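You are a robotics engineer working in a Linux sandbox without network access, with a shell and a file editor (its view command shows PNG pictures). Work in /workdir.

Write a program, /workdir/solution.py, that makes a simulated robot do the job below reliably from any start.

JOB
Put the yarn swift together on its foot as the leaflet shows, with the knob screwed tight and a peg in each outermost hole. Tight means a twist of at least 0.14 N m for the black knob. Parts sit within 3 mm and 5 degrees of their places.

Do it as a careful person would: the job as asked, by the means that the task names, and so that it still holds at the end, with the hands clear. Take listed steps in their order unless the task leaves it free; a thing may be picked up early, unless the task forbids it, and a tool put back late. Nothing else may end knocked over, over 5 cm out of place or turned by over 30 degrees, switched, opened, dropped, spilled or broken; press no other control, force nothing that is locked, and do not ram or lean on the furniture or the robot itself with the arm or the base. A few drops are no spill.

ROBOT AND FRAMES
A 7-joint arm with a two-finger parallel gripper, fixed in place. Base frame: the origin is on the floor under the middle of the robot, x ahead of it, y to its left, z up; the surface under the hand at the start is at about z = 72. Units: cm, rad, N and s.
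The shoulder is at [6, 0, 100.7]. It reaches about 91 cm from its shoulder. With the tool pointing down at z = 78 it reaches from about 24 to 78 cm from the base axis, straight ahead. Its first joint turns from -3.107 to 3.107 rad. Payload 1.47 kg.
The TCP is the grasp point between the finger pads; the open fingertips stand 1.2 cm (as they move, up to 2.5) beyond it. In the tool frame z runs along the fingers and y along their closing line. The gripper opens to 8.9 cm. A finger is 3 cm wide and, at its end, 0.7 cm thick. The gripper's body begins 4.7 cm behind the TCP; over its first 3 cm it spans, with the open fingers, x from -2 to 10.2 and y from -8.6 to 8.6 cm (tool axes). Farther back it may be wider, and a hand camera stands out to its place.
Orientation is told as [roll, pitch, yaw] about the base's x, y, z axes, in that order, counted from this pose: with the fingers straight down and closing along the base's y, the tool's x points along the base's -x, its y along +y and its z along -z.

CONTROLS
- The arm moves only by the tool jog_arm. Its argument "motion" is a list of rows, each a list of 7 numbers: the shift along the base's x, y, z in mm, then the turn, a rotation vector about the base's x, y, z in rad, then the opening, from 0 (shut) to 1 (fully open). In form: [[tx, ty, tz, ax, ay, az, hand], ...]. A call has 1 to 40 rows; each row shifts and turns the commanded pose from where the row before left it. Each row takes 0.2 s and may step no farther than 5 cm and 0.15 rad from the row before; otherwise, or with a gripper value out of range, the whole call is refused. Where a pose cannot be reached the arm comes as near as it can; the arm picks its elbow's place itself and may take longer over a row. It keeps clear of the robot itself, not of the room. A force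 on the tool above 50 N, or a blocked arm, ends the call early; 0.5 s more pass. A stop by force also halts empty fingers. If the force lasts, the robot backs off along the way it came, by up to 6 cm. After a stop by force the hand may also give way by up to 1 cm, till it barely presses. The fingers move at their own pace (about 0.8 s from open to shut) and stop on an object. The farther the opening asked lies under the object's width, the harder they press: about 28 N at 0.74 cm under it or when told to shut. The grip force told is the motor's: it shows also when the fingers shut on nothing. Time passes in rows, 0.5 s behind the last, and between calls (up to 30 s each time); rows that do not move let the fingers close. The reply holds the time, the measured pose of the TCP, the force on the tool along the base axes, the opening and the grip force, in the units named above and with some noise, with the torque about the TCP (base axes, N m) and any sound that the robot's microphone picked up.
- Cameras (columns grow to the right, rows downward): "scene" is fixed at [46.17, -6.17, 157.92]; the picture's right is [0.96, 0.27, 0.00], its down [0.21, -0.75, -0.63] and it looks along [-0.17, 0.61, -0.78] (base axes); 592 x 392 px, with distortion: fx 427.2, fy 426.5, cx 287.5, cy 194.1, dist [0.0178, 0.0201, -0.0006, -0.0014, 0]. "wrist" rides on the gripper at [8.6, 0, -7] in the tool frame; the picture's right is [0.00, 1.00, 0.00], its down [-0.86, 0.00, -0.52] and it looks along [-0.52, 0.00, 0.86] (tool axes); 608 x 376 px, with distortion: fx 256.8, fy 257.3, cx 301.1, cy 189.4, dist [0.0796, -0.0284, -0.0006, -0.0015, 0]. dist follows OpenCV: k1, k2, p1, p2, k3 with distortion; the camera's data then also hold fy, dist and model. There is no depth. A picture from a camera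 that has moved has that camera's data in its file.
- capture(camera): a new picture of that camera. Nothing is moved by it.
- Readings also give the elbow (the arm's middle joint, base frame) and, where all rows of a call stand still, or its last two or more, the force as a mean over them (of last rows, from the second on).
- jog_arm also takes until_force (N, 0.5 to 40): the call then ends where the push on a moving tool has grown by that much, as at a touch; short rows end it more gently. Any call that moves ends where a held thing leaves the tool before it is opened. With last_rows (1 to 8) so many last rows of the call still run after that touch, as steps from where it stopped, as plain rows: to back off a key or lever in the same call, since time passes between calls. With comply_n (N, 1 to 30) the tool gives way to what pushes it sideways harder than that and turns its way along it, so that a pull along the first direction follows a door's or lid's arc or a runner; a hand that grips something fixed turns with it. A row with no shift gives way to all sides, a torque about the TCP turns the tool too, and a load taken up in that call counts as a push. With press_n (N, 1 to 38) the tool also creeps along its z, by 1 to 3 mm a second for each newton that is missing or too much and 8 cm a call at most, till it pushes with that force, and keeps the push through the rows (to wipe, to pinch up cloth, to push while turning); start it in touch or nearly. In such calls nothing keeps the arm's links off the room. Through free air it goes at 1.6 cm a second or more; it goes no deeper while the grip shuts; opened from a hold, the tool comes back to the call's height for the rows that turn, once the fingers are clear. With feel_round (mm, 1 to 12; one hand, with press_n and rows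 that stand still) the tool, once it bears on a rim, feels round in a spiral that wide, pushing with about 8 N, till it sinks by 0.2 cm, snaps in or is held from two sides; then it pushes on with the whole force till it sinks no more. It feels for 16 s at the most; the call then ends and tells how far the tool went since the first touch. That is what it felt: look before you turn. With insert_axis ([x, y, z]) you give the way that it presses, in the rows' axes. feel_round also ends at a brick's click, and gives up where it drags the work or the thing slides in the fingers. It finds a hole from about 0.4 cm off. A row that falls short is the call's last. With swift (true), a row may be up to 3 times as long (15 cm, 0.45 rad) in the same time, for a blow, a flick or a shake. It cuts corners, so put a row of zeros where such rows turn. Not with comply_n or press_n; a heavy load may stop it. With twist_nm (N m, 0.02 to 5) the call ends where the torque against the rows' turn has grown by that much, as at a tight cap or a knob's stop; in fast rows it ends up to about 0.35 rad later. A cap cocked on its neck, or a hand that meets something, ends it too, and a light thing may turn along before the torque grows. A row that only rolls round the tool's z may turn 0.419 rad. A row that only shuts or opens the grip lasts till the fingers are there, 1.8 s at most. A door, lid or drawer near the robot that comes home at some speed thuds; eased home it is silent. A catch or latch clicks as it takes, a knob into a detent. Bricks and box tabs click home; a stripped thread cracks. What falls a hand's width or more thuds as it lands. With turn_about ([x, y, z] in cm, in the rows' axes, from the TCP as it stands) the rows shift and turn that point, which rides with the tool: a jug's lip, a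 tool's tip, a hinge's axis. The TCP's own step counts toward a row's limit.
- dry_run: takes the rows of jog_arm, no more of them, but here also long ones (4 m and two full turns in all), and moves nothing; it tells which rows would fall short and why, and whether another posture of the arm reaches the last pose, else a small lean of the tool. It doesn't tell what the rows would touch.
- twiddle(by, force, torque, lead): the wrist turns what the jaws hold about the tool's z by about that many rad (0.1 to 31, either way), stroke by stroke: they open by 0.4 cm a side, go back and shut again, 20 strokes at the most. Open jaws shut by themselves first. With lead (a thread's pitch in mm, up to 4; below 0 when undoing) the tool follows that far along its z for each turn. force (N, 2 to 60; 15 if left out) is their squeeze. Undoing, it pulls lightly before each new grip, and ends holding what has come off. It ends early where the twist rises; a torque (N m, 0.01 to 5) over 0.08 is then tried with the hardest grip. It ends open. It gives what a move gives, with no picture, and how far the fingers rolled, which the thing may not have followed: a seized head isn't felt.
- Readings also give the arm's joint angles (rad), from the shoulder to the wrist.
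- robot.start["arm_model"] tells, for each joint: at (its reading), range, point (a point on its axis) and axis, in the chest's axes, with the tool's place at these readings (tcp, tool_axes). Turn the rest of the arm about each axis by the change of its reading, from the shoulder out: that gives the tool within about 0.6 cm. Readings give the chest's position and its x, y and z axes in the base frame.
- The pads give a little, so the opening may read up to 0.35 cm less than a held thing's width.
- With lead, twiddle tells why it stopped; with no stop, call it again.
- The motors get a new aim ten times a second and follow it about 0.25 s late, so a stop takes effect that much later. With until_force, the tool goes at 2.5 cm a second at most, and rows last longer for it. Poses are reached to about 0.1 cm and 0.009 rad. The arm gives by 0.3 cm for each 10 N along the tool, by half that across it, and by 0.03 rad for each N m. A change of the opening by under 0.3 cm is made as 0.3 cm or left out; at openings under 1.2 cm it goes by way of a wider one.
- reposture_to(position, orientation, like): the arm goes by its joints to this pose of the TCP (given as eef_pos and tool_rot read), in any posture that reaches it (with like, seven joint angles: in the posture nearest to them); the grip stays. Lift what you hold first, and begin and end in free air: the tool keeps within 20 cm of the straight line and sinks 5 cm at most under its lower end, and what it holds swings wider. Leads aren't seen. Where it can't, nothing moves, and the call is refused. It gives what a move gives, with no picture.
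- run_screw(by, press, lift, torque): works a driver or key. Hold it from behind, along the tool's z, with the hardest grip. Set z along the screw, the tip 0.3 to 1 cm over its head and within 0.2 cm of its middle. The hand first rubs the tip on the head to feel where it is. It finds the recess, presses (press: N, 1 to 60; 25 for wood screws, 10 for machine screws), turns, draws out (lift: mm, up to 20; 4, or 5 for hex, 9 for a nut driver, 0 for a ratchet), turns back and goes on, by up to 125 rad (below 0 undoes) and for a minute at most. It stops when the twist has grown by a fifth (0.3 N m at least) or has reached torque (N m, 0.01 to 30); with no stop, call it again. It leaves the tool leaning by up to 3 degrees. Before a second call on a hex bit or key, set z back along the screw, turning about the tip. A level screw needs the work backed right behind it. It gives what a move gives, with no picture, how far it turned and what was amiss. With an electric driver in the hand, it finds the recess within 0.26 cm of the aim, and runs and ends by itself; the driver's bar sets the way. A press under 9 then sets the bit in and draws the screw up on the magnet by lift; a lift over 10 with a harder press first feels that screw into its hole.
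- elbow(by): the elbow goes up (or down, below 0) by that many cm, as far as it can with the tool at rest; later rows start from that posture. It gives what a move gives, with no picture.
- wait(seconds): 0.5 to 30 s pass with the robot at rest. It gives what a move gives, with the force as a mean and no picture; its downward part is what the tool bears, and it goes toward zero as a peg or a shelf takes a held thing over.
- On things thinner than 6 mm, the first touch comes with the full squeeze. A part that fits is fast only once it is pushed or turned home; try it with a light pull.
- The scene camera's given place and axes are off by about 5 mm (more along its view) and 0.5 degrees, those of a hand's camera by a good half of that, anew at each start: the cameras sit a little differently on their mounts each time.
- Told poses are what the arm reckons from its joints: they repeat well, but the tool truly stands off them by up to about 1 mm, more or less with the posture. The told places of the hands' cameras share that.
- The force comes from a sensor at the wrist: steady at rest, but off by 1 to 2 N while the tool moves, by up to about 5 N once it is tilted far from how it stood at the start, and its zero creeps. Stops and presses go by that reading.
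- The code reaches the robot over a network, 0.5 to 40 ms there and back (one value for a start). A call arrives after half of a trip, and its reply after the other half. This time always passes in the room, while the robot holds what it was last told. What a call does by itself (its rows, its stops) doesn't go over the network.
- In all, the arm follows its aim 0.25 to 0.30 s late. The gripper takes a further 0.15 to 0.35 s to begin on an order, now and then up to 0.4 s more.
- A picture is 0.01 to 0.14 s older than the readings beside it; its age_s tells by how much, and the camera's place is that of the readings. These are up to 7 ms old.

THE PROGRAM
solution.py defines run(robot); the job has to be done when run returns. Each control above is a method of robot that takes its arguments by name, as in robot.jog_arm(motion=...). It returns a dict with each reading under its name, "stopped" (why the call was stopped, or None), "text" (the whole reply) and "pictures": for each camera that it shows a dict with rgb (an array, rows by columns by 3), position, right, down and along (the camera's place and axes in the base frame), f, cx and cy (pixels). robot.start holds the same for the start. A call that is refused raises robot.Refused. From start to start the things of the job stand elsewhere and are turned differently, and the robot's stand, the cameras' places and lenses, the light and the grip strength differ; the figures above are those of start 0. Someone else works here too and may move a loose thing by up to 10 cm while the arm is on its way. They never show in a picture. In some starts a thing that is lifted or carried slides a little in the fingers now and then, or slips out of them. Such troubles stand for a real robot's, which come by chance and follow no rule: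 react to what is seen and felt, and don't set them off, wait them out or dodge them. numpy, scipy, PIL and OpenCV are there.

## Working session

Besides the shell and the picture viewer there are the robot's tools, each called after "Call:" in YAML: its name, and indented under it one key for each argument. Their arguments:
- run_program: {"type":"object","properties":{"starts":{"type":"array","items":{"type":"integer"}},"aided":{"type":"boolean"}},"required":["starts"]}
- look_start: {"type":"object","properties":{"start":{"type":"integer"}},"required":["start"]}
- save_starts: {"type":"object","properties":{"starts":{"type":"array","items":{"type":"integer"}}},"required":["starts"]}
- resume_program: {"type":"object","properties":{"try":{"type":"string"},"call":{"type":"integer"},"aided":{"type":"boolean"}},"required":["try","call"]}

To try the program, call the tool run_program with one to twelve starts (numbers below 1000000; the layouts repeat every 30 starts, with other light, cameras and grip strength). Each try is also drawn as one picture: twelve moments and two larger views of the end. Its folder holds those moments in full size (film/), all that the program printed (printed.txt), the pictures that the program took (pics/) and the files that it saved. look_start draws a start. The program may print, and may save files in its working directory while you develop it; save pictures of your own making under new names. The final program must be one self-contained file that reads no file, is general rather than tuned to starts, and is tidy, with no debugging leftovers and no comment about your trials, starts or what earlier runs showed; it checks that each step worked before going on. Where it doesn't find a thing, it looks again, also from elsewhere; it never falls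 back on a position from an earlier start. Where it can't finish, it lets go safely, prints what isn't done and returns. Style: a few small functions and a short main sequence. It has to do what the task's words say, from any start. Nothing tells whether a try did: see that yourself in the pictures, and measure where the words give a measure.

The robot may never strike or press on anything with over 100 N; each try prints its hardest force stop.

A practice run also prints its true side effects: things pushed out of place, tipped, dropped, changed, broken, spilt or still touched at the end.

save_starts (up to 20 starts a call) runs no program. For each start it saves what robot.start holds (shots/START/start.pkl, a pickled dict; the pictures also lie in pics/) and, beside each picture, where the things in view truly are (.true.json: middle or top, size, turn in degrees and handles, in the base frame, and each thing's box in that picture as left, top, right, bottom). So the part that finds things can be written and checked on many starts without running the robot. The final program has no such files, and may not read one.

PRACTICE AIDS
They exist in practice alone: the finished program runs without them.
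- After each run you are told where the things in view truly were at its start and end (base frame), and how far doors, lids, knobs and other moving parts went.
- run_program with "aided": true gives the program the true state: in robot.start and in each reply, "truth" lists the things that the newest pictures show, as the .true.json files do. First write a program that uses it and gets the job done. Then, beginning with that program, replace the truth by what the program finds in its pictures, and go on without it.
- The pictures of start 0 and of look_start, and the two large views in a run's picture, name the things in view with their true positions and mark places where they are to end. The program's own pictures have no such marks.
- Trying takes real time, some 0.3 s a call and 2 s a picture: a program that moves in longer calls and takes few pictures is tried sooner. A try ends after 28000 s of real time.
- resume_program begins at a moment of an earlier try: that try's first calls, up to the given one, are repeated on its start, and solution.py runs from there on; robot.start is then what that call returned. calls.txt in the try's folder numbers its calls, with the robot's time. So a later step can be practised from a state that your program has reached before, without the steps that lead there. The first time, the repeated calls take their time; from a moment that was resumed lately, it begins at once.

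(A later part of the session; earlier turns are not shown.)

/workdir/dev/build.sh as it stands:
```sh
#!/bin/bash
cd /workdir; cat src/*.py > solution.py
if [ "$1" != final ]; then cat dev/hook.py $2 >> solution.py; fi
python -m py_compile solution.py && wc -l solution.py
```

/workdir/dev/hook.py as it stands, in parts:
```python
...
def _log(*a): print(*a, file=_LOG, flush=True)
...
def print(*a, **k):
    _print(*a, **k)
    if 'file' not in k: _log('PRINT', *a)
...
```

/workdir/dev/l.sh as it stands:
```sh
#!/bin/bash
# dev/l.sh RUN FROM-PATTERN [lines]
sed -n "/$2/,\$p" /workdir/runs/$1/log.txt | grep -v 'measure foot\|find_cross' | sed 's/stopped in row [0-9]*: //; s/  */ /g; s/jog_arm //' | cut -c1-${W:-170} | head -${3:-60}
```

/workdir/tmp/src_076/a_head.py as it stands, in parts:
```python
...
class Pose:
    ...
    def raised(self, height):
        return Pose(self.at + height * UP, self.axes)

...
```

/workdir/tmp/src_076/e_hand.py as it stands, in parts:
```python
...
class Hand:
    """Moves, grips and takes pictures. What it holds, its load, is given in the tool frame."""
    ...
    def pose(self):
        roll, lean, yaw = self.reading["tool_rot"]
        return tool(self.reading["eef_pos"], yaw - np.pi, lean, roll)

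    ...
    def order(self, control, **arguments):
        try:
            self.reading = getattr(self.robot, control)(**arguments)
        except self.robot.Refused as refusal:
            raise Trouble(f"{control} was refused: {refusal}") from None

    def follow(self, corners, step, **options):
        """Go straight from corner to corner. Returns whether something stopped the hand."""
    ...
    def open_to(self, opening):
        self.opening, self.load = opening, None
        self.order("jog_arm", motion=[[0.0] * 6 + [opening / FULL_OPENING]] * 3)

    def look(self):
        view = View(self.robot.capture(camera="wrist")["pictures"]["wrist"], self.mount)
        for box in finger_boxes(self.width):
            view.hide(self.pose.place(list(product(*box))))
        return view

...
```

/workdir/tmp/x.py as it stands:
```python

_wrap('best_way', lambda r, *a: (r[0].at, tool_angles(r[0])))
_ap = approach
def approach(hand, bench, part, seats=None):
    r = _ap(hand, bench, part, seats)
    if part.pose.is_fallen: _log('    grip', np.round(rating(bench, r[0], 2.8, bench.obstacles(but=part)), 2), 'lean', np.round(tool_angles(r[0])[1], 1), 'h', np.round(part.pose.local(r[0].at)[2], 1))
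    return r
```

```bash
cd /workdir && W=190 dev/l.sh 076_start217 'STATE peg' 200 | grep -v 'is_seated\|measure peg.*views 3' | head -120
```

```text
STATE peg 157
pick peg
 [159] pic 44 [50.12, 36.91, 92.59] [0.005, 0.102, 2.962]
 [161] pic 45 [47.78, 23.02, 92.57] [0.002, 0.1, 2.967]
 measure peg [49.01 29.91 72.5 ] ang 0.0 tilt 0.0 moved [-0.01 0. 0. ] share 0.81 views 2 | err [0.01 0.11 0. ] truetilt 0
 [163] pic 46 [48.84, 29.86, 87.1] [-0.005, 0.1, 2.967]
 measure peg [49. 29.89 72.5 ] ang 0.0 tilt 0.0 moved [-0.01 -0.02 0. ] share 0.95 views 1 | err [-0. 0.09 0. ] truetilt 0
 [164] t=529.8 [49.1, 29.9, 82.6] F [0.1, -0.2, 0.2] w 2.83 
insert
 [167] t=537.6 [48.1, 42.99, 92.16] F [0.2, 0.0, 0.0] w 0.0 the held thing left the tool ['heard: thud'] 
PRINT a part slipped out of the fingers; looking again
survey peg
 [170] pic 47 [17.45, 48.89, 105.97] [0.0, -0.005, -0.8]
 [172] pic 48 [33.6, 40.75, 106.03] [0.002, 0.124, -2.375]
 [174] pic 49 [44.56, 22.3, 105.99] [0.002, 0.0, 2.335]
 measure cross [34.27 37.23 77.7 ] ang 127.5 tilt 0.0 moved [0. 0.02 0. ] share 0.80 views 3 | err [-0.03 0.13 0. ] truetilt 0
 sight peg [51.26 26.87 72.5 ] [0.06 0.17 0. ] ; [52.08 32.19 72.5 ] [-0.02 0.09 0. ] ; [54.32 29.11 72.5 ] [0.02 0.11 0. ] ; [41.97 36.82 72.91] [-0.01 0.12 -0. ] ;
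pick peg
 [176] pic 50 [47.73, 33.0, 92.59] [-0.004, -0.002, -2.621]
 [178] pic 51 [54.79, 20.82, 92.58] [0.002, 0.003, -2.616]
 measure peg [51.22 26.8 72.5 ] ang 0.0 tilt 0.0 moved [-0.04 -0.07 0. ] share 0.96 views 2 | err [0.02 0.1 0. ] truetilt 0
 [180] pic 52 [51.23, 26.86, 87.13] [-0.004, -0.002, -2.62]
 measure peg [51.25 26.78 72.5 ] ang 0.0 tilt 0.0 moved [ 0.02 -0.01 0. ] share 0.81 views 1 | err [0.05 0.08 0. ] truetilt 0
 [181] t=571.6 [51.28, 26.77, 82.66] F [0.3, -0.1, 0.0] w 2.83 
insert
 [185] pic 53 [47.85, 46.16, 92.09] [0.005, 0.002, -0.915]
 measure peg [47.86 46.21 81.92] ang -52.4 tilt 0.4 moved [-0.03 0.01 -0.01] share 0.98 views 1 | err [-0.02 0.08 -0.08] truetilt 0
 measure peg [47.86 46.21 81.93] ang -52.4 tilt 0.3 moved [-0.03 0.02 -0. ] share 0.98 views 1 | err [-0.03 0.08 -0.07] truetilt 0
 measure cross [34.32 37.23 77.7 ] ang 127.5 tilt 0.0 moved [ 0.09 -0.04 0. ] share 0.75 views 1 | err [0.02 0.13 0. ] truetilt 0
 centred_on_hole [47.13 47.04 78. ] shift [-0.05 -0.04 0. ] False
 sight_hole [47.14 47.06 78. ] shift [-0.03 -0.03 0. ]
 [191] pic 54 [47.05, 47.14, 90.05] [0.002, -0.01, -0.912]
 peg at [-0.03 0.01 1.89] face 90 arms [[77.7, 79.5], [77.7, 79.5]] pegs [(84.9, 1), (72.9, 90)]
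 measure peg [47.12 47.02 79.88] ang -52.3 tilt 0.6 moved [-0.02 -0.04 -0.01] share 0.97 views 1 | err [-0. 0.07 -0.02] truetilt 1
 [192] t=593.5 [47.07, 47.17, 89.11] F [0.3, -0.3, -0.1] w 1.73 
 [193] pic 55 [47.07, 47.17, 89.11] [0.002, -0.01, -0.912]
 peg at [-0.01 0.04 0.95] face 90 arms [[77.7, 79.5], [77.7, 79.5]] pegs [(84.0, 0), (72.9, 90)]
 sag_between 0.03
 [194] t=595.8 [47.07, 47.15, 88.81] F [0.3, 0.0, 0.0] w 1.73 
 [195] pic 56 [47.07, 47.15, 88.81] [0.003, -0.01, -0.912]
 peg at [0. 0.02 0.65] face 90 arms [[77.7, 79.5], [77.7, 79.5]] pegs [(83.7, 1), (72.9, 90)]
 sag_between -0.01
 [196] t=598.5 [47.09, 47.15, 88.4] F [0.3, 0.1, 0.0] w 1.73 
 [197] pic 57 [47.09, 47.15, 88.4] [0.003, -0.01, -0.912]
 peg at [0.02 0.02 0.24] face 90 arms [[77.7, 79.5], [77.7, 79.5]] pegs [(83.3, 1), (72.9, 90)]
 sag_between 0.04
 drop_in True
 let_go peg [47.17 47.08 78.24] F [0.3, 0.1, 0.0]
survey peg
 [201] pic 58 [17.52, 48.9, 105.99] [0.003, 0.005, -0.806]
 [203] pic 59 [33.66, 40.82, 105.99] [-0.004, 0.119, -2.377]
 [205] pic 60 [44.61, 22.2, 106.03] [0.003, 0.002, 2.334]
 measure cross [34.26 37.23 77.7 ] ang 127.5 tilt 0.0 moved [0.01 0.01 0. ] share 0.80 views 3 | err [-0.04 0.13 0. ] truetilt 0
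 sight peg [41.95 36.84 72.89] [-0.04 0.13 -0.01] ; [54.31 29.1 72.5 ] [0.01 0.1 0. ] ; [52.08 32.19 72.5 ] [-0.02 0.09 0. ] ;
pick peg
 [207] pic 61 [58.79, 34.39, 92.57] [0.002, 0.0, 2.44]
 [209] pic 62 [49.82, 23.76, 92.62] [-0.002, -0.002, 2.449]
 measure peg [54.3 29.02 72.5 ] ang 0.0 tilt 0.0 moved [-0.01 -0.07 0. ] share 0.90 views 2 | err [0. 0.02 0. ] truetilt 0
 [211] pic 63 [54.35, 29.03, 87.08] [-0.002, 0.002, 2.44]
 measure peg [54.32 29.04 72.5 ] ang 0.0 tilt 0.0 moved [0.02 0.01 0. ] share 0.77 views 1 | err [0.02 0.04 0. ] truetilt 0
 [212] t=632.1 [54.34, 29.04, 82.57] F [0.3, -0.2, -0.2] w 2.83 
insert
 [216] pic 64 [22.11, 26.55, 92.09] [-0.002, 0.0, -0.923]
 measure peg [22.33 26.78 82.02] ang -52.9 tilt 2.1 moved [ 0.26 0.22 -0. ] share 0.95 views 1 | err [0.01 0.05 0.02] truetilt 2
PRINT the peg has slid in the fingers; looking again
put_down
 [218] pic 65 [53.31, 29.83, 86.56] [-0.033, -0.007, 2.457]
 measure peg [53.25 30. 76.44] ang 140.8 tilt 1.0 moved [-0.24 -0.12 -0.06] share 0.61 views 1 | err [-0.01 0.12 -0.06] truetilt 0
 measure peg [53.26 29.87 76.45] ang 140.8 tilt 0.3 moved [-0.02 0.03 -0.03] share 0.82 views 1 | err [-0.01 0.06 -0.05] truetilt 0
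 measure peg [53.89 29.73 77.47] ang 140.8 tilt 3.3 moved [-0.35 0.28 -0.02] share 0.39 views 1 | err [ 0.7 -0.34 0.96] truetilt 0
 measure peg [54.23 29.48 78.47] ang 140.8 tilt 2.2 moved [ 0. 0.06 -0.03] share 0.52 views 1 | err [ 0.83 -0.49 1.96] truetilt 0
 measure peg [54.65 29.16 79.53] ang 140.7 tilt 3.7 moved [ 0.45 -0.24 0.04] share 0.51 views 1 | err [ 1.03 -0.65 3.02] truetilt 0
 measure peg [55.09 28.82 80.64] ang 140.5 tilt 6.8 moved [ 0.9 -0.56 0.14] share 0.44 views 1 | err [ 1.21 -0.82 4.1 ] truetilt 0
 measure peg [54.48 29.3 81.45] ang 140.7 tilt 3.3 moved [ 0.31 -0.05 -0.04] share 0.50 views 1 | err [ 0.92 -0.62 4.94] truetilt 0
 measure peg [53.71 29.86 77.62] ang 140.7 tilt 2.5 moved [ 0.24 -0.23 0.12] share 0.41 views 1 | err [0.2 0.06 1.11] truetilt 0
 measure peg [54. 29.69 78.54] ang 140.6 tilt 4.5 moved [ 0.55 -0.37 0.04] share 0.59 views 1 | err [ 0.32 -0.05 2.02] truetilt 0
 measure peg [53.63 29.95 79.53] ang 140.7 tilt 2.6 moved [ 0.2 -0.08 0.03] share 0.38 views 1 | err [0.13 0.06 3.02] truetilt 0
 measure peg [53.92 29.68 80.44] ang 140.6 tilt 4.2 moved [ 0.51 -0.32 -0.05] share 0.41 views 1 | err [ 0.26 -0.09 3.93] truetilt 0
 measure peg [53.9 29.65 81.42] ang 140.6 tilt 4.1 moved [ 0.5 -0.33 -0.07] share 0.43 views 1 | err [ 0.24 -0.13 4.91] truetilt 0
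 measure peg [52.85 30.48 77.5 ] ang 140.7 tilt 2.0 moved [ 0.15 -0.23 0. ] share 0.34 views 1 | err [-0.63 0.67 1. ] truetilt 0
 measure peg [52.84 30.46 78.51] ang 140.7 tilt 2.2 moved [ 0.17 -0.23 0.01] share 0.43 views 1 | err [-0.65 0.64 2. ] truetilt 0
 measure peg [52.82 30.47 79.48] ang 140.7 tilt 2.3 moved [ 0.17 -0.19 -0.01] share 0.28 views 1 | err [-0.66 0.61 2.98] truetilt 0
 measure peg [53. 30.29 80.44] ang 140.7 tilt 3.3 moved [ 0.37 -0.34 -0.05] share 0.31 views 1 | err [-0.59 0.51 3.94] truetilt 0
 measure peg [52.88 30.29 81.47] ang 140.7 tilt 2.7 moved [ 0.26 -0.32 -0.03] share 0.38 views 1 | err [-0.65 0.51 4.96] truetilt 0
 centred_on_hole [54.31 29.03 72.5 ] shift [-0.02 -0.03 0. ] False
 [221] t=659.2 [54.29, 29.01, 82.59] F [0.3, -0.1, -0.1] w 1.68 
 let_go peg [54.31 29.02 72.48] F [0.3, -0.1, -0.1]
survey peg
 [225] pic 66 [17.58, 49.01, 105.98] [-0.003, -0.002, -0.808]
 [227] pic 67 [33.6, 40.77, 106.02] [0.002, 0.117, -2.377]
 [229] pic 68 [44.49, 22.13, 105.97] [0.004, 0.002, 2.339]
 measure cross [34.25 37.22 77.7 ] ang 127.5 tilt 0.0 moved [0.01 0.03 0. ] share 0.80 views 3 | err [-0.05 0.12 0. ] truetilt 0
 sight peg [54.28 29.06 72.5 ] [-0.02 0.16 0. ] ; [41.91 36.8 72.93] [-0.05 0.11 0.01] ; [52.05 32.19 72.5 ] [-0.05 0.19 0. ] ;
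pick peg
 [231] pic 69 [58.79, 34.47, 92.66] [-0.005, 0.0, 2.44]
 [233] pic 70 [49.82, 23.69, 92.62] [0.002, 0.0, 2.44]
 measure peg [54.31 28.99 72.5 ] ang 0.0 tilt 0.0 moved [ 0.03 -0.07 0. ] share 0.92 views 2 | err [0.01 0.09 0. ] truetilt 0
 [235] pic 71 [54.31, 28.97, 87.09] [0.002, 0.0, 2.449]
 measure peg [54.33 29. 72.5 ] ang 0.0 tilt 0.0 moved [0.02 0.01 0. ] share 0.71 views 1 | err [0.03 0.1 0. ] truetilt 0
 [236] t=697.0 [54.31, 29.02, 82.52] F [0.5, -0.1, 0.3] w 2.76 
insert
 [240] pic 72 [22.29, 26.52, 92.04] [0.005, -0.005, -0.917]
 measure peg [22.37 26.63 81.99] ang -52.5 tilt 0.8 moved [ 0.05 0.07 -0.03] share 0.99 views 1 | err [-0.08 0.09 -0.01] truetilt 1
 measure peg [22.36 26.64 82.02] ang -52.5 tilt 0.8 moved [ 0.04 0.08 -0. ] share 0.99 views 1 | err [-0.09 0.11 0.02] truetilt 1
 measure cross [34.19 37.2 77.7 ] ang 127.5 tilt 0.0 moved [-0.03 -0.07 0. ] share 0.72 views 1 | err [-0.11 0.1 0. ] truetilt 0
 centred_on_hole [21.34 27.33 78. ] shift [ 0. -0. 0.] False
 sight_hole [21.33 27.32 78. ] shift [-0.01 -0.02 0. ]
 [243] pic 73 [21.38, 27.26, 89.98] [-0.007, 0.0, -0.91]
 peg at [0.01 0.01 1.96] face -90 arms [[77.7, 79.5], [77.7, 79.5]] pegs [(84.9, 0), (83.0, 0), (72.9, 90)]
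 measure peg [21.38 27.34 79.93] ang -52.1 tilt 0.2 moved [ 0.09 0.08 -0.03] share 0.99 views 1 | err [-0.03 0.02 0.03] truetilt 0
 [244] t=714.9 [21.33, 27.28, 88.89] F [0.3, 0.0, 0.0] w 1.73 
 [245] pic 74 [21.33, 27.28, 88.89] [-0.007, 0.0, -0.91]
 peg at [-0.04 0.03 0.87] face -90 arms [[77.7, 79.5], [77.7, 79.5]] pegs [(83.8, 0), (83.0, 0), (72.9, 90)]
 sag_between -0.02
 [246] t=717.0 [21.36, 27.3, 88.69] F [0.2, -0.1, -0.2] w 1.73 
 [247] pic 75 [21.36, 27.3, 88.69] [-0.007, 0.0, -0.91]
 peg at [-0.01 0.05 0.67] face -90 arms [[77.7, 79.5], [77.7, 79.5]] pegs [(83.7, 0), (83.0, 0), (72.9, 90)]
 sag_between -0.01
 [248] t=719.8 [21.32, 27.22, 88.28] F [0.7, 0.1, 0.1] w 1.73 
 [249] pic 76 [21.32, 27.22, 88.28] [-0.005, 0.0, -0.909]
```

```bash
cd /workdir
cat > tmp/rel.py <<'E'
def _T(tag, hand):
    hand.look(); T = [t for t in _S['truth'] if 'yaw' in t]
    print(tag, hand.reading['eef_pos'], hand.reading['contact_force'], hand.reading['wrist_torque'], hand.width, 'arms', [(t['foot_top_z'], t['yaw']) for t in T if 'arm' in t['name']], 'pegs', [(t['centre'], t['tilt']) for t in T if t['name'] == 'swift peg' and t['centre'][2] != 77.5])
def _run(robot):
    hand = Hand(robot)
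    _T('start', hand)
    hand.open_to(2.8); print([l for l in hand.reading['text'].split('\n') if 'heard' in l])
    _T('opened', hand)
    hand.follow([hand.pose.raised(4.0)], step=1.0)
    _T('raised', hand)
E
dev/build.sh dev tmp/rel.py
```

```text
1543 solution.py
```

Call:
resume_program:
  try: "076_start194"
  call: 228
  aided: true

```text
start 194: the program ran to its end; ended at 643 s after 5 calls; force stops 0; side effects: sw peg2 on the floor; picture: runs/077_start194/film.png
truly, at the start (base frame, cm): brass washer middle [58.3, 22.7, 73.4], turned -49.0 degrees; dark swift arm middle [36.1, 54.1, 72.9], turned -48.0 degrees; pale swift arm middle [33.0, 63.0, 72.9], turned -38.0 degrees; swift peg middle [72.4, 32.2, 77.5], turned -49.0 degrees; swift peg middle [69.9, 35.1, 77.5], turned -49.0 degrees; swift peg middle [69.5, 29.8, 77.5], turned -49.0 degrees; swift peg middle [67.0, 32.7, 77.5], turned -49.0 degrees; black knob middle [48.4, 27.3, 73.0], turned -102.0 degrees; peg board middle [61.7, 25.6, 73.0], turned -49.0 degrees; leaflet middle [71.9, 52.2, 85.3], turned -45.0 degrees
truly, at the end (base frame, cm): dark swift arm middle [48.5, 37.1, 78.6], turned 73.0 degrees; pale swift arm middle [48.5, 37.1, 78.6], turned -15.0 degrees; swift peg middle [72.4, 32.2, 77.5], turned -49.0 degrees; swift peg middle [32.7, 31.4, 72.9], turned -140.0 degrees; swift peg middle [63.7, 32.6, 83.1], turned 82.0 degrees; swift peg middle [46.7, 59.0, 72.9], turned 64.0 degrees; black knob middle [48.4, 37.1, 80.6], turned -121.0 degrees; peg board middle [61.7, 25.6, 73.0], turned -49.0 degrees; leaflet middle [71.9, 52.2, 85.3], turned -45.0 degrees
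truly, parts that move: light switch rocker turns from -7 (shut) to 7 (open) degrees: 7 at the start, 7 to 7 on the way, 7 at the end
start [34.74, 28.73, 88.38] [0.5, -0.8, -0.2] [0.09, 0.1, 0.0] 1.72 arms [([77.7, 79.5], 31.0), ([77.7, 79.5], -60.0)] pegs [([34.5, 29.0, 83.4], 0), ([56.8, 23.1, 83.0], 0), ([40.3, 51.1, 83.0], 0)]
['heard: thud']
opened [34.74, 28.73, 88.48] [0.4, -0.7, 0.1] [0.07, 0.08, 0.0] 2.77 arms [([77.4, 79.9], 39.0), ([77.6, 79.6], -51.0)] pegs [([32.8, 31.5, 73.0], 90), ([58.6, 23.8, 83.1], 10), ([43.1, 51.5, 73.1], 92)]
raised [34.76, 28.69, 92.47] [0.3, -1.1, 0.1] [0.1, 0.06, -0.03] 2.77 arms [([77.6, 79.6], 73.0), ([77.5, 79.8], -15.0)] pegs [([32.7, 31.4, 72.9], 90), ([63.6, 32.5, 83.2], 5), ([46.7, 59.0, 72.9], 90)]
```

Call:
resume_program:
  try: "076_start224"
  call: 165
  aided: true

```text
start 224: the program ran to its end; ended at 550 s after 5 calls; force stops 0; side effects: none; picture: runs/078_start224/film.png
truly, at the start (base frame, cm): brass washer middle [58.3, 22.7, 73.4], turned -49.0 degrees; dark swift arm middle [36.1, 54.1, 72.9], turned -48.0 degrees; pale swift arm middle [33.0, 63.0, 72.9], turned -38.0 degrees; swift peg middle [72.4, 32.2, 77.5], turned -49.0 degrees; swift peg middle [69.9, 35.1, 77.5], turned -49.0 degrees; swift peg middle [69.5, 29.8, 77.5], turned -49.0 degrees; swift peg middle [67.0, 32.7, 77.5], turned -49.0 degrees; black knob middle [48.4, 27.3, 73.0], turned -102.0 degrees
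truly, at the end (base frame, cm): dark swift arm middle [48.4, 37.1, 78.6], turned 35.0 degrees; pale swift arm middle [48.4, 37.1, 78.6], turned -55.0 degrees; swift peg middle [72.4, 32.2, 77.5], turned -49.0 degrees; swift peg middle [69.9, 35.1, 77.5], turned -49.0 degrees; swift peg middle [69.5, 29.8, 77.5], turned -49.0 degrees; swift peg middle [38.2, 49.4, 83.7], turned -80.0 degrees; black knob middle [48.4, 37.1, 80.6], turned -152.0 degrees; leaflet middle [71.9, 52.2, 85.3], turned -45.0 degrees; peg board middle [61.7, 25.6, 73.0], turned -49.0 degrees
truly, parts that move: light switch rocker turns from -7 (shut) to 7 (open) degrees: 7 at the start, 7 to 7 on the way, 7 at the end
start [40.11, 51.18, 88.31] [-0.1, -0.4, -0.6] [0.07, -0.03, 0.02] 1.68 arms [([77.7, 79.5], 30.0), ([77.7, 79.5], -60.0)] pegs [([40.2, 51.1, 83.5], 1)]
[]
opened [40.11, 51.18, 88.31] [0.2, -0.3, -0.3] [0.06, 0.01, 0.02] 2.84 arms [([77.6, 79.7], 34.0), ([77.6, 79.6], -55.0)] pegs [([39.6, 50.5, 82.9], 3)]
raised [40.12, 51.16, 92.32] [-0.1, -0.2, -0.5] [0.04, -0.04, 0.01] 2.84 arms [([77.7, 79.5], 35.0), ([77.7, 79.5], -55.0)] pegs [([38.2, 49.4, 83.7], 18)]
```

```bash
cd /workdir && cat > tmp/rel.py <<'E'
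def _T(tag, hand):
    hand.look(); T = [t for t in _S['truth'] if 'yaw' in t]
    print(tag, hand.reading['eef_pos'], hand.width, hand.reading['finger_force'], 'arms', [(t['foot_top_z'], t['yaw']) for t in T if 'arm' in t['name']], 'pegs', [(t['centre'], t['tilt']) for t in T if t['name'] == 'swift peg' and t['centre'][2] != 77.5])
def _run(robot):
    hand = Hand(robot)
    hand.order('wait', seconds=3.0)
    _T('start', hand)
    for w in (1.3, 1.62, 1.95, 2.8):
        hand.open_to(w); _T(f'open {w}', hand)
    hand.follow([hand.pose.raised(4.0)], step=1.0)
    _T('raised', hand)
E
dev/build.sh dev tmp/rel.py
```

```text
1544 solution.py
```

Call:
resume_program:
  try: "076_start194"
  call: 228
  aided: true

```text
start 194: the program ran to its end; ended at 650 s after 12 calls; force stops 0; side effects: none; picture: runs/079_start194/film.png
truly, at the start (base frame, cm): brass washer middle [58.3, 22.7, 73.4], turned -49.0 degrees; dark swift arm middle [36.1, 54.1, 72.9], turned -48.0 degrees; pale swift arm middle [33.0, 63.0, 72.9], turned -38.0 degrees; swift peg middle [72.4, 32.2, 77.5], turned -49.0 degrees; swift peg middle [69.9, 35.1, 77.5], turned -49.0 degrees; swift peg middle [69.5, 29.8, 77.5], turned -49.0 degrees; swift peg middle [67.0, 32.7, 77.5], turned -49.0 degrees; black knob middle [48.4, 27.3, 73.0], turned -102.0 degrees; peg board middle [61.7, 25.6, 73.0], turned -49.0 degrees; leaflet middle [71.9, 52.2, 85.3], turned -45.0 degrees
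truly, at the end (base frame, cm): dark swift arm middle [48.5, 37.1, 78.6], turned 31.0 degrees; pale swift arm middle [48.5, 37.1, 78.6], turned -60.0 degrees; swift peg middle [72.4, 32.2, 77.5], turned -49.0 degrees; swift peg middle [34.5, 29.0, 83.0], turned 111.0 degrees; swift peg middle [40.3, 51.1, 83.0], turned -18.0 degrees; black knob middle [48.4, 37.1, 80.6], turned -122.0 degrees; peg board middle [61.7, 25.6, 73.0], turned -49.0 degrees; leaflet middle [71.9, 52.2, 85.3], turned -45.0 degrees
start [34.74, 28.73, 88.38] 1.72 27.6 arms [([77.7, 79.5], 31.0), ([77.7, 79.5], -60.0)] pegs [([34.5, 29.0, 83.4], 0), ([56.8, 23.1, 83.0], 0), ([40.3, 51.1, 83.0], 0)]
open 1.3 [34.73, 28.73, 88.47] 1.72 17.1 arms [([77.7, 79.5], 31.0), ([77.7, 79.5], -60.0)] pegs [([34.5, 29.0, 83.5], 0), ([56.8, 23.1, 83.0], 0), ([40.3, 51.1, 83.0], 0)]
open 1.62 [34.73, 28.73, 88.47] 1.72 2.2 arms [([77.7, 79.5], 31.0), ([77.7, 79.5], -60.0)] pegs [([34.5, 29.0, 83.0], 0), ([56.8, 23.1, 83.0], 0), ([40.3, 51.1, 83.0], 0)]
open 1.95 [34.73, 28.73, 88.47] 1.95 0.0 arms [([77.7, 79.5], 31.0), ([77.7, 79.5], -60.0)] pegs [([34.5, 29.0, 83.0], 0), ([56.8, 23.1, 83.0], 0), ([40.3, 51.1, 83.0], 0)]
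open 2.8 [34.73, 28.73, 88.47] 2.77 0.1 arms [([77.7, 79.5], 31.0), ([77.7, 79.5], -60.0)] pegs [([34.5, 29.0, 83.0], 0), ([56.8, 23.1, 83.0], 0), ([40.3, 51.1, 83.0], 0)]
raised [34.7, 28.74, 92.47] 2.77 0.2 arms [([77.7, 79.5], 31.0), ([77.7, 79.5], -60.0)] pegs [([34.5, 29.0, 83.0], 0), ([56.8, 23.1, 83.0], 0), ([40.3, 51.1, 83.0], 0)]
```

Call:
resume_program:
  try: "076_start224"
  call: 165
  aided: true

```text
start 224: the program ran to its end; ended at 558 s after 12 calls; force stops 0; side effects: none; picture: runs/080_start224/film.png
truly, at the start (base frame, cm): brass washer middle [58.3, 22.7, 73.4], turned -49.0 degrees; dark swift arm middle [36.1, 54.1, 72.9], turned -48.0 degrees; pale swift arm middle [33.0, 63.0, 72.9], turned -38.0 degrees; swift peg middle [72.4, 32.2, 77.5], turned -49.0 degrees; swift peg middle [69.9, 35.1, 77.5], turned -49.0 degrees; swift peg middle [69.5, 29.8, 77.5], turned -49.0 degrees; swift peg middle [67.0, 32.7, 77.5], turned -49.0 degrees; black knob middle [48.4, 27.3, 73.0], turned -102.0 degrees
truly, at the end (base frame, cm): dark swift arm middle [48.5, 37.1, 78.6], turned 30.0 degrees; pale swift arm middle [48.5, 37.1, 78.6], turned -60.0 degrees; swift peg middle [72.4, 32.2, 77.5], turned -49.0 degrees; swift peg middle [69.9, 35.1, 77.5], turned -49.0 degrees; swift peg middle [69.5, 29.8, 77.5], turned -49.0 degrees; swift peg middle [40.4, 51.1, 83.0], turned -105.0 degrees; black knob middle [48.4, 37.1, 80.6], turned -152.0 degrees; leaflet middle [71.9, 52.2, 85.3], turned -45.0 degrees; peg board middle [61.7, 25.6, 73.0], turned -49.0 degrees
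start [40.11, 51.17, 88.32] 1.68 21.4 arms [([77.7, 79.5], 30.0), ([77.7, 79.5], -60.0)] pegs [([40.2, 51.1, 83.5], 1)]
open 1.3 [40.11, 51.17, 88.32] 1.68 20.7 arms [([77.7, 79.5], 30.0), ([77.7, 79.5], -60.0)] pegs [([40.2, 51.1, 83.5], 1)]
open 1.62 [40.12, 51.16, 88.32] 1.71 1.1 arms [([77.7, 79.6], 30.0), ([77.7, 79.5], -60.0)] pegs [([40.4, 51.2, 83.0], 1)]
open 1.95 [40.12, 51.16, 88.32] 2.0 0.2 arms [([77.7, 79.5], 30.0), ([77.7, 79.5], -60.0)] pegs [([40.4, 51.1, 83.0], 0)]
open 2.8 [40.12, 51.16, 88.32] 2.81 0.0 arms [([77.7, 79.5], 30.0), ([77.7, 79.5], -60.0)] pegs [([40.4, 51.1, 83.0], 0)]
raised [40.13, 51.21, 92.3] 2.81 0.2 arms [([77.7, 79.5], 30.0), ([77.7, 79.5], -60.0)] pegs [([40.4, 51.1, 83.0], 0)]
```

```bash
cd /workdir; ls -t tmp/*.py | head -14; cat runs/074_start163/solution.py 2>/dev/null | tail -40; ls runs/074_start163
```

```text
tmp/rel.py
tmp/x.py
tmp/pb2.py
tmp/pb.py
tmp/lg6.py
tmp/lg5.py
tmp/mkcases.py
tmp/gr.py
tmp/drop.py
tmp/resume_peg.py
tmp/wraps.py
tmp/lg4.py
tmp/lg3.py
tmp/lg2.py
        v = look(); T = [t for t in _S['truth'] if 'yaw' in t]
        _log('      peg at', hand.held.at - goal.at, 'face', round(np.degrees(wrapped(tool_angles(hand.pose)[0] - bearing(goal.at - hub)))), 'arms', [t['foot_top_z'] for t in T if 'arm' in t['name']], 'pegs', [(t['centre'][2], t['tilt']) for t in T if t['name'] == 'swift peg' and t['centre'][2] != 77.5]); return v
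    hand.look_past_peg = spy; r = _di(hand, goal, hub); del hand.look_past_peg; _log('    drop_in', r); return r
_wrap('sag_between', lambda r, *a: f'{r:.2f}')
_wrap('centred_on_hole', lambda r, view, seat: f'{r.at} shift {r.at - seat.at} {r is seat}')
_wrap('sight_hole', lambda r, hand, bench, seat: f"{r.at} shift {r.at - (bench.cross @ seat).at}")
_wrap('sight_seat', lambda r, hand, bench, seat: f"{r.at} shift {r.at - (bench.cross @ seat).at}")
_fa = fit_all
def fit_all(hand, bench, kind): _pk.dump((hand.mount, _dump(bench)), open(f"state_{kind}.pkl", 'wb')); _log('STATE', kind, _S['n']); _fa(hand, bench, kind)
def _dump(b): d = lambda p: (p.at, p.axes); return d(b.foot), d(b.cross), d(b.leaflet), [(p.kind, d(p.pose)) for p in b.loose], [(p.kind, d(p.pose)) for p in b.fitted]
def _load(robot, path):
    hand = Hand(robot); hand.mount, s = _pk.load(open(path, 'rb'))
    b = Bench(*[Pose(*x) for x in s[:3]], *[[Part(k, Pose(*x)) for k, x in l if k != 'block'] for l in s[3:]]); b.sockets = [p.pose.at for p in upright(b.loose)]
    return hand, b
_run = run; _print = print
def print(*a, **k):
    _print(*a, **k)
    if 'file' not in k: _log('PRINT', *a)
def run(robot):
    t0 = _tm.time()
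    try: _run(_Rec(robot))
    except Exception: _log(_tb.format_exc()); raise
    finally:
        _pk.dump(_PICS, open('pics.pkl', 'wb')); _log('real', round(_tm.time() - t0), 'cpu', round(_tm.process_time()), 'calls', _S['n'], 'pics', len(_PICS))
_wrap('swing_cross', lambda r, hand, bench, angle: np.degrees(angle))
PLAN = [0.06, -0.06] * 8 + [0.1, -0.1] * 8 + [0.14, -0.14] * 8 + [0.18, -0.18] * 6
def _run(robot):
    hand = Hand(robot); hand.opening = 0.0
    hub = np.array(_pk.load(open('/workdir/tmp/st.pkl', 'rb'))[1][1][0])
    G0 = hand.pose.raised(-0.17); out = heading(bearing(G0.at - hub))
    hand.open_to(2.8)
    def state():
        hand.look(); return [(t['centre'][2], t.get('tilt'), t['yaw']) for t in _S['truth'] if 'yaw' in t and ('peg' in t['name'] and t['centre'][2] > 78 or 'pale' in t['name'])]
    for i, d in enumerate(PLAN):
        hand.follow([G0.raised(0.4), G0], 0.2); hand.open_to(0.0); p0 = hand.pose.at
        if abs(hand.width - 1.7) > 0.2: _log('LOST', i, hand.width); break
        hand.follow([Pose(hand.pose.at + 0.22 * UP + d * out, hand.pose.axes)], 0.08); m = hand.pose.at - p0; F = np.array(hand.reading['contact_force']); s0 = state()
        hand.open_to(2.8)
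        s = state(); _log('CYC', i, d, f'{(p0 - G0.at) @ out:.2f} {m @ out:.2f} {m[2]:.2f} F{F @ out:.1f}', [x[2] for x in s], [x[1] for x in s0 if x[1]] or '', '>', [x[1] for x in s if x[1]] or '')
        if len(s) < 3 or any(x[1] > 3 for x in s): _log('CYC', s0, s); break
calls.txt
film
film.png
log.txt
pics
pics.pkl
printed.txt
solution.py
```

```bash
cd /workdir && cat > tmp/cyc.py <<'E'
def _run(robot):
    hand = Hand(robot); hand.opening = 0.0
    G0 = hand.pose.raised(-START)
    hand.follow([G0.raised(0.15)], 0.08); hand.open_to(1.62); hand.open_to(2.8)
    def state():
        hand.look(); return [(t['centre'][2], t.get('tilt'), t['yaw']) for t in _S['truth'] if 'yaw' in t and ('peg' in t['name'] and t['centre'][2] > 78 or 'pale' in t['name'])]
    n0 = len(state())
    for i, (h, ws) in enumerate(PLAN):
        hand.follow([G0.raised(0.4), G0], 0.2); hand.open_to(0.0); p0 = hand.pose.at
        if abs(hand.width - 1.7) > 0.2: _log('CYC LOST', i, hand.width); break
        hand.follow([hand.pose.raised(h)], 0.08); m = hand.pose.at - p0
        ff = []
        for w in ws: hand.open_to(w); ff.append(hand.reading['finger_force'])
        s = state(); _log('CYC', i, h, f'{(hand.pose.at - p0)[2]:.2f}', ff, [x[2] for x in s], [x[1] for x in s if x[1]] or '')
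        if len(s) < n0 or any(x[1] > 3 for x in s): _log('CYC', s); break
E
(echo "START=0.37; PLAN=[(h,(2.8,)) for h in [0.5]*15+[0.6]*15+[0.75]*15+[0.9]*15]"; cat tmp/cyc.py) > tmp/x.py; dev/build.sh dev tmp/x.py
```

```text
1549 solution.py
```

Call:
resume_program:
  try: "076_start194"
  call: 228
  aided: true

```text
start 194: the program ran to its end; ended at 905 s after 169 calls; force stops 0; side effects: none; picture: runs/081_start194/film.png
truly, at the start (base frame, cm): brass washer middle [58.3, 22.7, 73.4], turned -49.0 degrees; dark swift arm middle [36.1, 54.1, 72.9], turned -48.0 degrees; pale swift arm middle [33.0, 63.0, 72.9], turned -38.0 degrees; swift peg middle [72.4, 32.2, 77.5], turned -49.0 degrees; swift peg middle [69.9, 35.1, 77.5], turned -49.0 degrees; swift peg middle [69.5, 29.8, 77.5], turned -49.0 degrees; swift peg middle [67.0, 32.7, 77.5], turned -49.0 degrees; black knob middle [48.4, 27.3, 73.0], turned -102.0 degrees; peg board middle [61.7, 25.6, 73.0], turned -49.0 degrees; leaflet middle [71.9, 52.2, 85.3], turned -45.0 degrees
truly, at the end (base frame, cm): dark swift arm middle [48.4, 37.1, 78.7], turned 33.0 degrees; pale swift arm middle [48.4, 37.1, 78.6], turned -55.0 degrees; swift peg middle [72.4, 32.2, 77.5], turned -49.0 degrees; swift peg middle [36.0, 27.2, 84.0], turned 141.0 degrees; swift peg middle [57.7, 23.9, 83.1], turned -48.0 degrees; swift peg middle [39.4, 50.4, 83.8], turned -12.0 degrees; black knob middle [48.4, 37.1, 80.6], turned -122.0 degrees; peg board middle [61.7, 25.6, 73.0], turned -49.0 degrees; leaflet middle [71.9, 52.2, 85.3], turned -45.0 degrees
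```

```bash
cd /workdir && grep CYC runs/081*/log.txt | cut -c1-120 | tail -62
```

```text
CYC 0 0.5 0.48 [0.1] [-60.0, 111.0, -50.0, -18.0] 
CYC 1 0.5 0.53 [0.0] [-60.0, 111.0, -50.0, -18.0] 
CYC 2 0.5 0.50 [0.1] [-60.0, 111.0, -50.0, -18.0] 
CYC 3 0.5 0.51 [0.1] [-60.0, 111.0, -50.0, -18.0] 
CYC 4 0.5 0.46 [0.1] [-60.0, 111.0, -51.0, -18.0] 
CYC 5 0.5 0.53 [0.1] [-60.0, 111.0, -51.0, -18.0] 
CYC 6 0.5 0.54 [0.0] [-60.0, 111.0, -51.0, -18.0] 
CYC 7 0.5 0.49 [0.1] [-60.0, 111.0, -51.0, -18.0] 
CYC 8 0.5 0.52 [0.1] [-60.0, 111.0, -51.0, -18.0] 
CYC 9 0.5 0.48 [0.0] [-60.0, 111.0, -51.0, -18.0] 
CYC 10 0.5 0.48 [0.1] [-60.0, 111.0, -51.0, -19.0] 
CYC 11 0.5 0.46 [0.0] [-60.0, 111.0, -51.0, -19.0] 
CYC 12 0.5 0.51 [0.1] [-60.0, 111.0, -51.0, -19.0] 
CYC 13 0.5 0.49 [0.1] [-60.0, 112.0, -51.0, -19.0] 
CYC 14 0.5 0.50 [0.1] [-61.0, 111.0, -51.0, -19.0] 
CYC 15 0.6 0.60 [0.0] [-61.0, 111.0, -51.0, -19.0] 
CYC 16 0.6 0.53 [0.0] [-61.0, 111.0, -51.0, -19.0] 
CYC 17 0.6 0.62 [0.1] [-61.0, 111.0, -51.0, -19.0] 
CYC 18 0.6 0.67 [0.2] [-61.0, 111.0, -51.0, -19.0] 
CYC 19 0.6 0.62 [0.2] [-61.0, 111.0, -51.0, -19.0] 
CYC 20 0.6 0.61 [0.0] [-61.0, 111.0, -51.0, -19.0] 
CYC 21 0.6 0.58 [0.0] [-61.0, 111.0, -51.0, -19.0] 
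CYC 22 0.6 0.63 [0.2] [-61.0, 111.0, -51.0, -19.0] 
CYC 23 0.6 0.62 [0.0] [-61.0, 111.0, -51.0, -19.0] 
CYC 24 0.6 0.58 [0.1] [-61.0, 111.0, -51.0, -19.0] 
CYC 25 0.6 0.67 [0.0] [-61.0, 111.0, -51.0, -19.0] 
CYC 26 0.6 0.62 [0.1] [-61.0, 111.0, -51.0, -19.0] 
CYC 27 0.6 0.61 [0.1] [-61.0, 110.0, -51.0, -19.0] 
CYC 28 0.6 0.66 [0.2] [-61.0, 111.0, -51.0, -19.0] 
CYC 29 0.6 0.63 [0.1] [-61.0, 111.0, -51.0, -19.0] 
CYC 30 0.75 0.82 [0.1] [-61.0, 111.0, -51.0, -19.0] 
CYC 31 0.75 0.74 [0.1] [-62.0, 112.0, -51.0, -19.0] 
CYC 32 0.75 0.81 [0.0] [-55.0, 138.0, -48.0, -13.0] [1, 12, 8, 2]
CYC [(78.7, 1, -55.0), (84.1, 12, 138.0), (83.2, 8, -48.0), (83.7, 2, -13.0)]
```

```bash
cd /workdir && (echo "START=0.37; PLAN=[(h,(1.62,2.8)) for h in [0.75]*15+[0.85]*15+[1.0]*10+[-0.15]*8+[-0.3]*8]"; cat tmp/cyc.py) > tmp/x.py; dev/build.sh dev tmp/x.py
```

```text
1549 solution.py
```

Call:
resume_program:
  try: "076_start194"
  call: 228
  aided: true

```text
start 194: the program ran to its end; ended at 990 s after 202 calls; force stops 0; side effects: sw peg3 on the floor; picture: runs/082_start194/film.png
truly, at the start (base frame, cm): brass washer middle [58.3, 22.7, 73.4], turned -49.0 degrees; dark swift arm middle [36.1, 54.1, 72.9], turned -48.0 degrees; pale swift arm middle [33.0, 63.0, 72.9], turned -38.0 degrees; swift peg middle [72.4, 32.2, 77.5], turned -49.0 degrees; swift peg middle [69.9, 35.1, 77.5], turned -49.0 degrees; swift peg middle [69.5, 29.8, 77.5], turned -49.0 degrees; swift peg middle [67.0, 32.7, 77.5], turned -49.0 degrees; black knob middle [48.4, 27.3, 73.0], turned -102.0 degrees; peg board middle [61.7, 25.6, 73.0], turned -49.0 degrees; leaflet middle [71.9, 52.2, 85.3], turned -45.0 degrees
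truly, at the end (base frame, cm): dark swift arm middle [48.4, 37.1, 78.7], turned 30.0 degrees; pale swift arm middle [48.4, 37.1, 78.7], turned -62.0 degrees; swift peg middle [72.4, 32.2, 77.5], turned -49.0 degrees; swift peg middle [34.1, 29.2, 82.6], turned 169.0 degrees; swift peg middle [56.0, 23.0, 82.9], turned -19.0 degrees; black knob middle [48.4, 37.1, 80.6], turned -122.0 degrees; peg board middle [61.7, 25.6, 73.0], turned -49.0 degrees; leaflet middle [71.9, 52.2, 85.3], turned -45.0 degrees
```

```bash
cd /workdir && grep CYC runs/082*/log.txt | cut -c5-90 | tail -62
```

```text
0 0.75 0.78 [3.1, 0.1] [-60.0, 111.0, -50.0, -18.0] 
1 0.75 0.85 [3.0, 0.1] [-60.0, 111.0, -50.0, -18.0] 
2 0.75 0.75 [2.1, 0.0] [-60.0, 111.0, -50.0, -18.0] 
3 0.75 0.72 [2.0, 0.0] [-60.0, 111.0, -50.0, -18.0] 
4 0.75 0.82 [2.5, 0.0] [-60.0, 111.0, -51.0, -18.0] 
5 0.75 0.77 [2.3, 0.1] [-60.0, 111.0, -51.0, -18.0] 
6 0.75 0.81 [2.5, 0.0] [-60.0, 111.0, -51.0, -18.0] 
7 0.75 0.74 [3.2, 0.0] [-60.0, 111.0, -51.0, -18.0] 
8 0.75 0.77 [1.9, 0.1] [-60.0, 111.0, -51.0, -18.0] 
9 0.75 0.83 [1.6, 0.2] [-60.0, 111.0, -51.0, -18.0] 
10 0.75 0.75 [3.4, 0.0] [-60.0, 111.0, -51.0, -18.0] 
11 0.75 0.74 [3.2, 0.1] [-60.0, 111.0, -51.0, -18.0] 
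12 0.75 0.78 [1.9, 0.1] [-61.0, 112.0, -51.0, -18.0] 
13 0.75 0.81 [3.3, 0.0] [-61.0, 112.0, -51.0, -18.0] 
14 0.75 0.77 [2.0, 0.0] [-61.0, 110.0, -51.0, -18.0] 
15 0.85 0.87 [3.4, 0.2] [-61.0, 114.0, -51.0, -18.0] 
16 0.85 0.89 [3.0, 0.1] [-61.0, 111.0, -51.0, -18.0] 
17 0.85 0.85 [1.5, 0.0] [-61.0, 111.0, -51.0, -18.0] 
18 0.85 0.93 [2.6, 0.1] [-61.0, 112.0, -51.0, -18.0] 
19 0.85 0.88 [3.3, 0.1] [-61.0, 110.0, -51.0, -18.0] 
20 0.85 0.87 [2.4, 0.0] [-61.0, 112.0, -51.0, -18.0] 
21 0.85 0.82 [3.6, 0.1] [-61.0, 112.0, -51.0, -18.0] 
22 0.85 0.90 [1.5, 0.1] [-61.0, 110.0, -51.0, -18.0] 
23 0.85 0.87 [3.1, 0.0] [-61.0, 112.0, -51.0, -18.0] 
24 0.85 0.88 [3.2, 0.2] [-62.0, 111.0, -51.0, -18.0] 
25 0.85 0.84 [2.8, 0.1] [-62.0, 112.0, -51.0, -18.0] 
26 0.85 0.88 [3.1, 0.1] [-62.0, 111.0, -51.0, -18.0] 
27 0.85 0.86 [2.6, 0.1] [-61.0, 110.0, -51.0, -18.0] 
28 0.85 0.84 [2.8, 0.1] [-62.0, 112.0, -51.0, -18.0] 
29 0.85 0.83 [3.3, 0.0] [-62.0, 112.0, -51.0, -18.0] 
30 1.0 1.07 [2.3, 0.2] [-62.0, 111.0, -51.0, -18.0] 
31 1.0 1.02 [3.1, 0.0] [-62.0, 111.0, -51.0, -18.0] 
32 1.0 1.08 [0.1, 0.1] [-62.0, 169.0, -24.0] [2, 5, 4]
[(78.7, 2, -62.0), (82.7, 5, 169.0), (82.9, 4, -24.0)]
```

```bash
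cd /workdir; (echo "START=0.37; PLAN=[(h,(1.62,2.8)) for h in [-0.15]*12+[-0.3]*12+[-0.5]*12+[-0.8]*6]"; cat tmp/cyc.py) > tmp/x.py; dev/build.sh dev tmp/x.py
```

```text
1549 solution.py
```

Call:
resume_program:
  try: "076_start194"
  call: 228
  aided: true

```text
start 194: the program ran to its end; ended at 883 s after 160 calls; force stops 0; side effects: none; picture: runs/083_start194/film.png
truly, at the start (base frame, cm): brass washer middle [58.3, 22.7, 73.4], turned -49.0 degrees; dark swift arm middle [36.1, 54.1, 72.9], turned -48.0 degrees; pale swift arm middle [33.0, 63.0, 72.9], turned -38.0 degrees; swift peg middle [72.4, 32.2, 77.5], turned -49.0 degrees; swift peg middle [69.9, 35.1, 77.5], turned -49.0 degrees; swift peg middle [69.5, 29.8, 77.5], turned -49.0 degrees; swift peg middle [67.0, 32.7, 77.5], turned -49.0 degrees; black knob middle [48.4, 27.3, 73.0], turned -102.0 degrees; peg board middle [61.7, 25.6, 73.0], turned -49.0 degrees; leaflet middle [71.9, 52.2, 85.3], turned -45.0 degrees
truly, at the end (base frame, cm): dark swift arm middle [48.5, 37.1, 78.6], turned 32.0 degrees; pale swift arm middle [48.5, 37.1, 78.6], turned -57.0 degrees; swift peg middle [72.4, 32.2, 77.5], turned -49.0 degrees; swift peg middle [35.0, 28.5, 82.8], turned -54.0 degrees; swift peg middle [51.9, 19.8, 73.2], turned -65.0 degrees; swift peg middle [38.8, 55.6, 72.9], turned 138.0 degrees; black knob middle [48.4, 37.1, 80.6], turned -121.0 degrees; peg board middle [61.7, 25.6, 73.0], turned -49.0 degrees; leaflet middle [71.9, 52.2, 85.3], turned -45.0 degrees
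```

```bash
cd /workdir && grep CYC runs/083*/log.txt | cut -c5-90 | tail -62
```

```text
0 -0.15 -0.20 [2.4, 0.0] [-60.0, 111.0, -50.0, -18.0] 
1 -0.15 -0.20 [2.4, 0.1] [-60.0, 111.0, -50.0, -18.0] 
2 -0.15 -0.18 [2.0, 0.1] [-60.0, 111.0, -50.0, -18.0] 
3 -0.15 -0.19 [2.0, 0.1] [-60.0, 111.0, -50.0, -18.0] 
4 -0.15 -0.20 [1.8, 0.0] [-60.0, 111.0, -50.0, -18.0] 
5 -0.15 -0.23 [3.0, 0.1] [-60.0, 111.0, -50.0, -18.0] [1, 1]
6 -0.15 -0.11 [2.7, 0.0] [-60.0, 111.0, -50.0, -18.0] 
7 -0.15 -0.08 [1.5, 0.0] [-60.0, 111.0, -50.0, -18.0] 
8 -0.15 -0.20 [2.5, 0.0] [-60.0, 111.0, -50.0, -18.0] 
9 -0.15 -0.10 [1.4, 0.0] [-60.0, 111.0, -50.0, -18.0] 
10 -0.15 -0.11 [3.1, 0.1] [-60.0, 111.0, -50.0, -18.0] 
11 -0.15 -0.19 [2.4, 0.0] [-60.0, 111.0, -50.0, -18.0] 
12 -0.3 -0.33 [2.9, 0.1] [-60.0, 111.0, -50.0, -18.0] 
13 -0.3 -0.30 [2.5, 0.0] [-60.0, 111.0, -50.0, -18.0] 
14 -0.3 -0.32 [1.3, 0.0] [-60.0, 111.0, -50.0, -18.0] [1, 1]
15 -0.3 -0.32 [2.3, 0.0] [-60.0, 111.0, -50.0, -18.0] 
16 -0.3 -0.31 [2.3, 0.1] [-60.0, 111.0, -50.0, -18.0] [1, 1]
17 -0.3 -0.29 [2.6, 0.1] [-60.0, 111.0, -50.0, -18.0] 
18 -0.3 -0.34 [2.4, 0.2] [-60.0, 111.0, -50.0, -18.0] 
19 -0.3 -0.30 [1.5, 0.1] [-60.0, 111.0, -50.0, -18.0] [1, 1]
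20 -0.3 -0.32 [2.3, 0.0] [-60.0, 111.0, -50.0, -18.0] 
21 -0.3 -0.40 [2.3, 0.0] [-60.0, 111.0, -50.0, -18.0] 
22 -0.3 -0.35 [2.1, 0.0] [-60.0, 111.0, -50.0, -18.0] 
23 -0.3 -0.29 [1.6, 0.0] [-60.0, 111.0, -50.0, -18.0] 
24 -0.5 -0.52 [2.2, 0.1] [-60.0, 111.0, -50.0, -18.0] [2, 2]
25 -0.5 -0.48 [1.2, 0.0] [-57.0, -55.0] [1, 3]
[(78.6, 1, -57.0), (82.8, 3, -55.0)]
```

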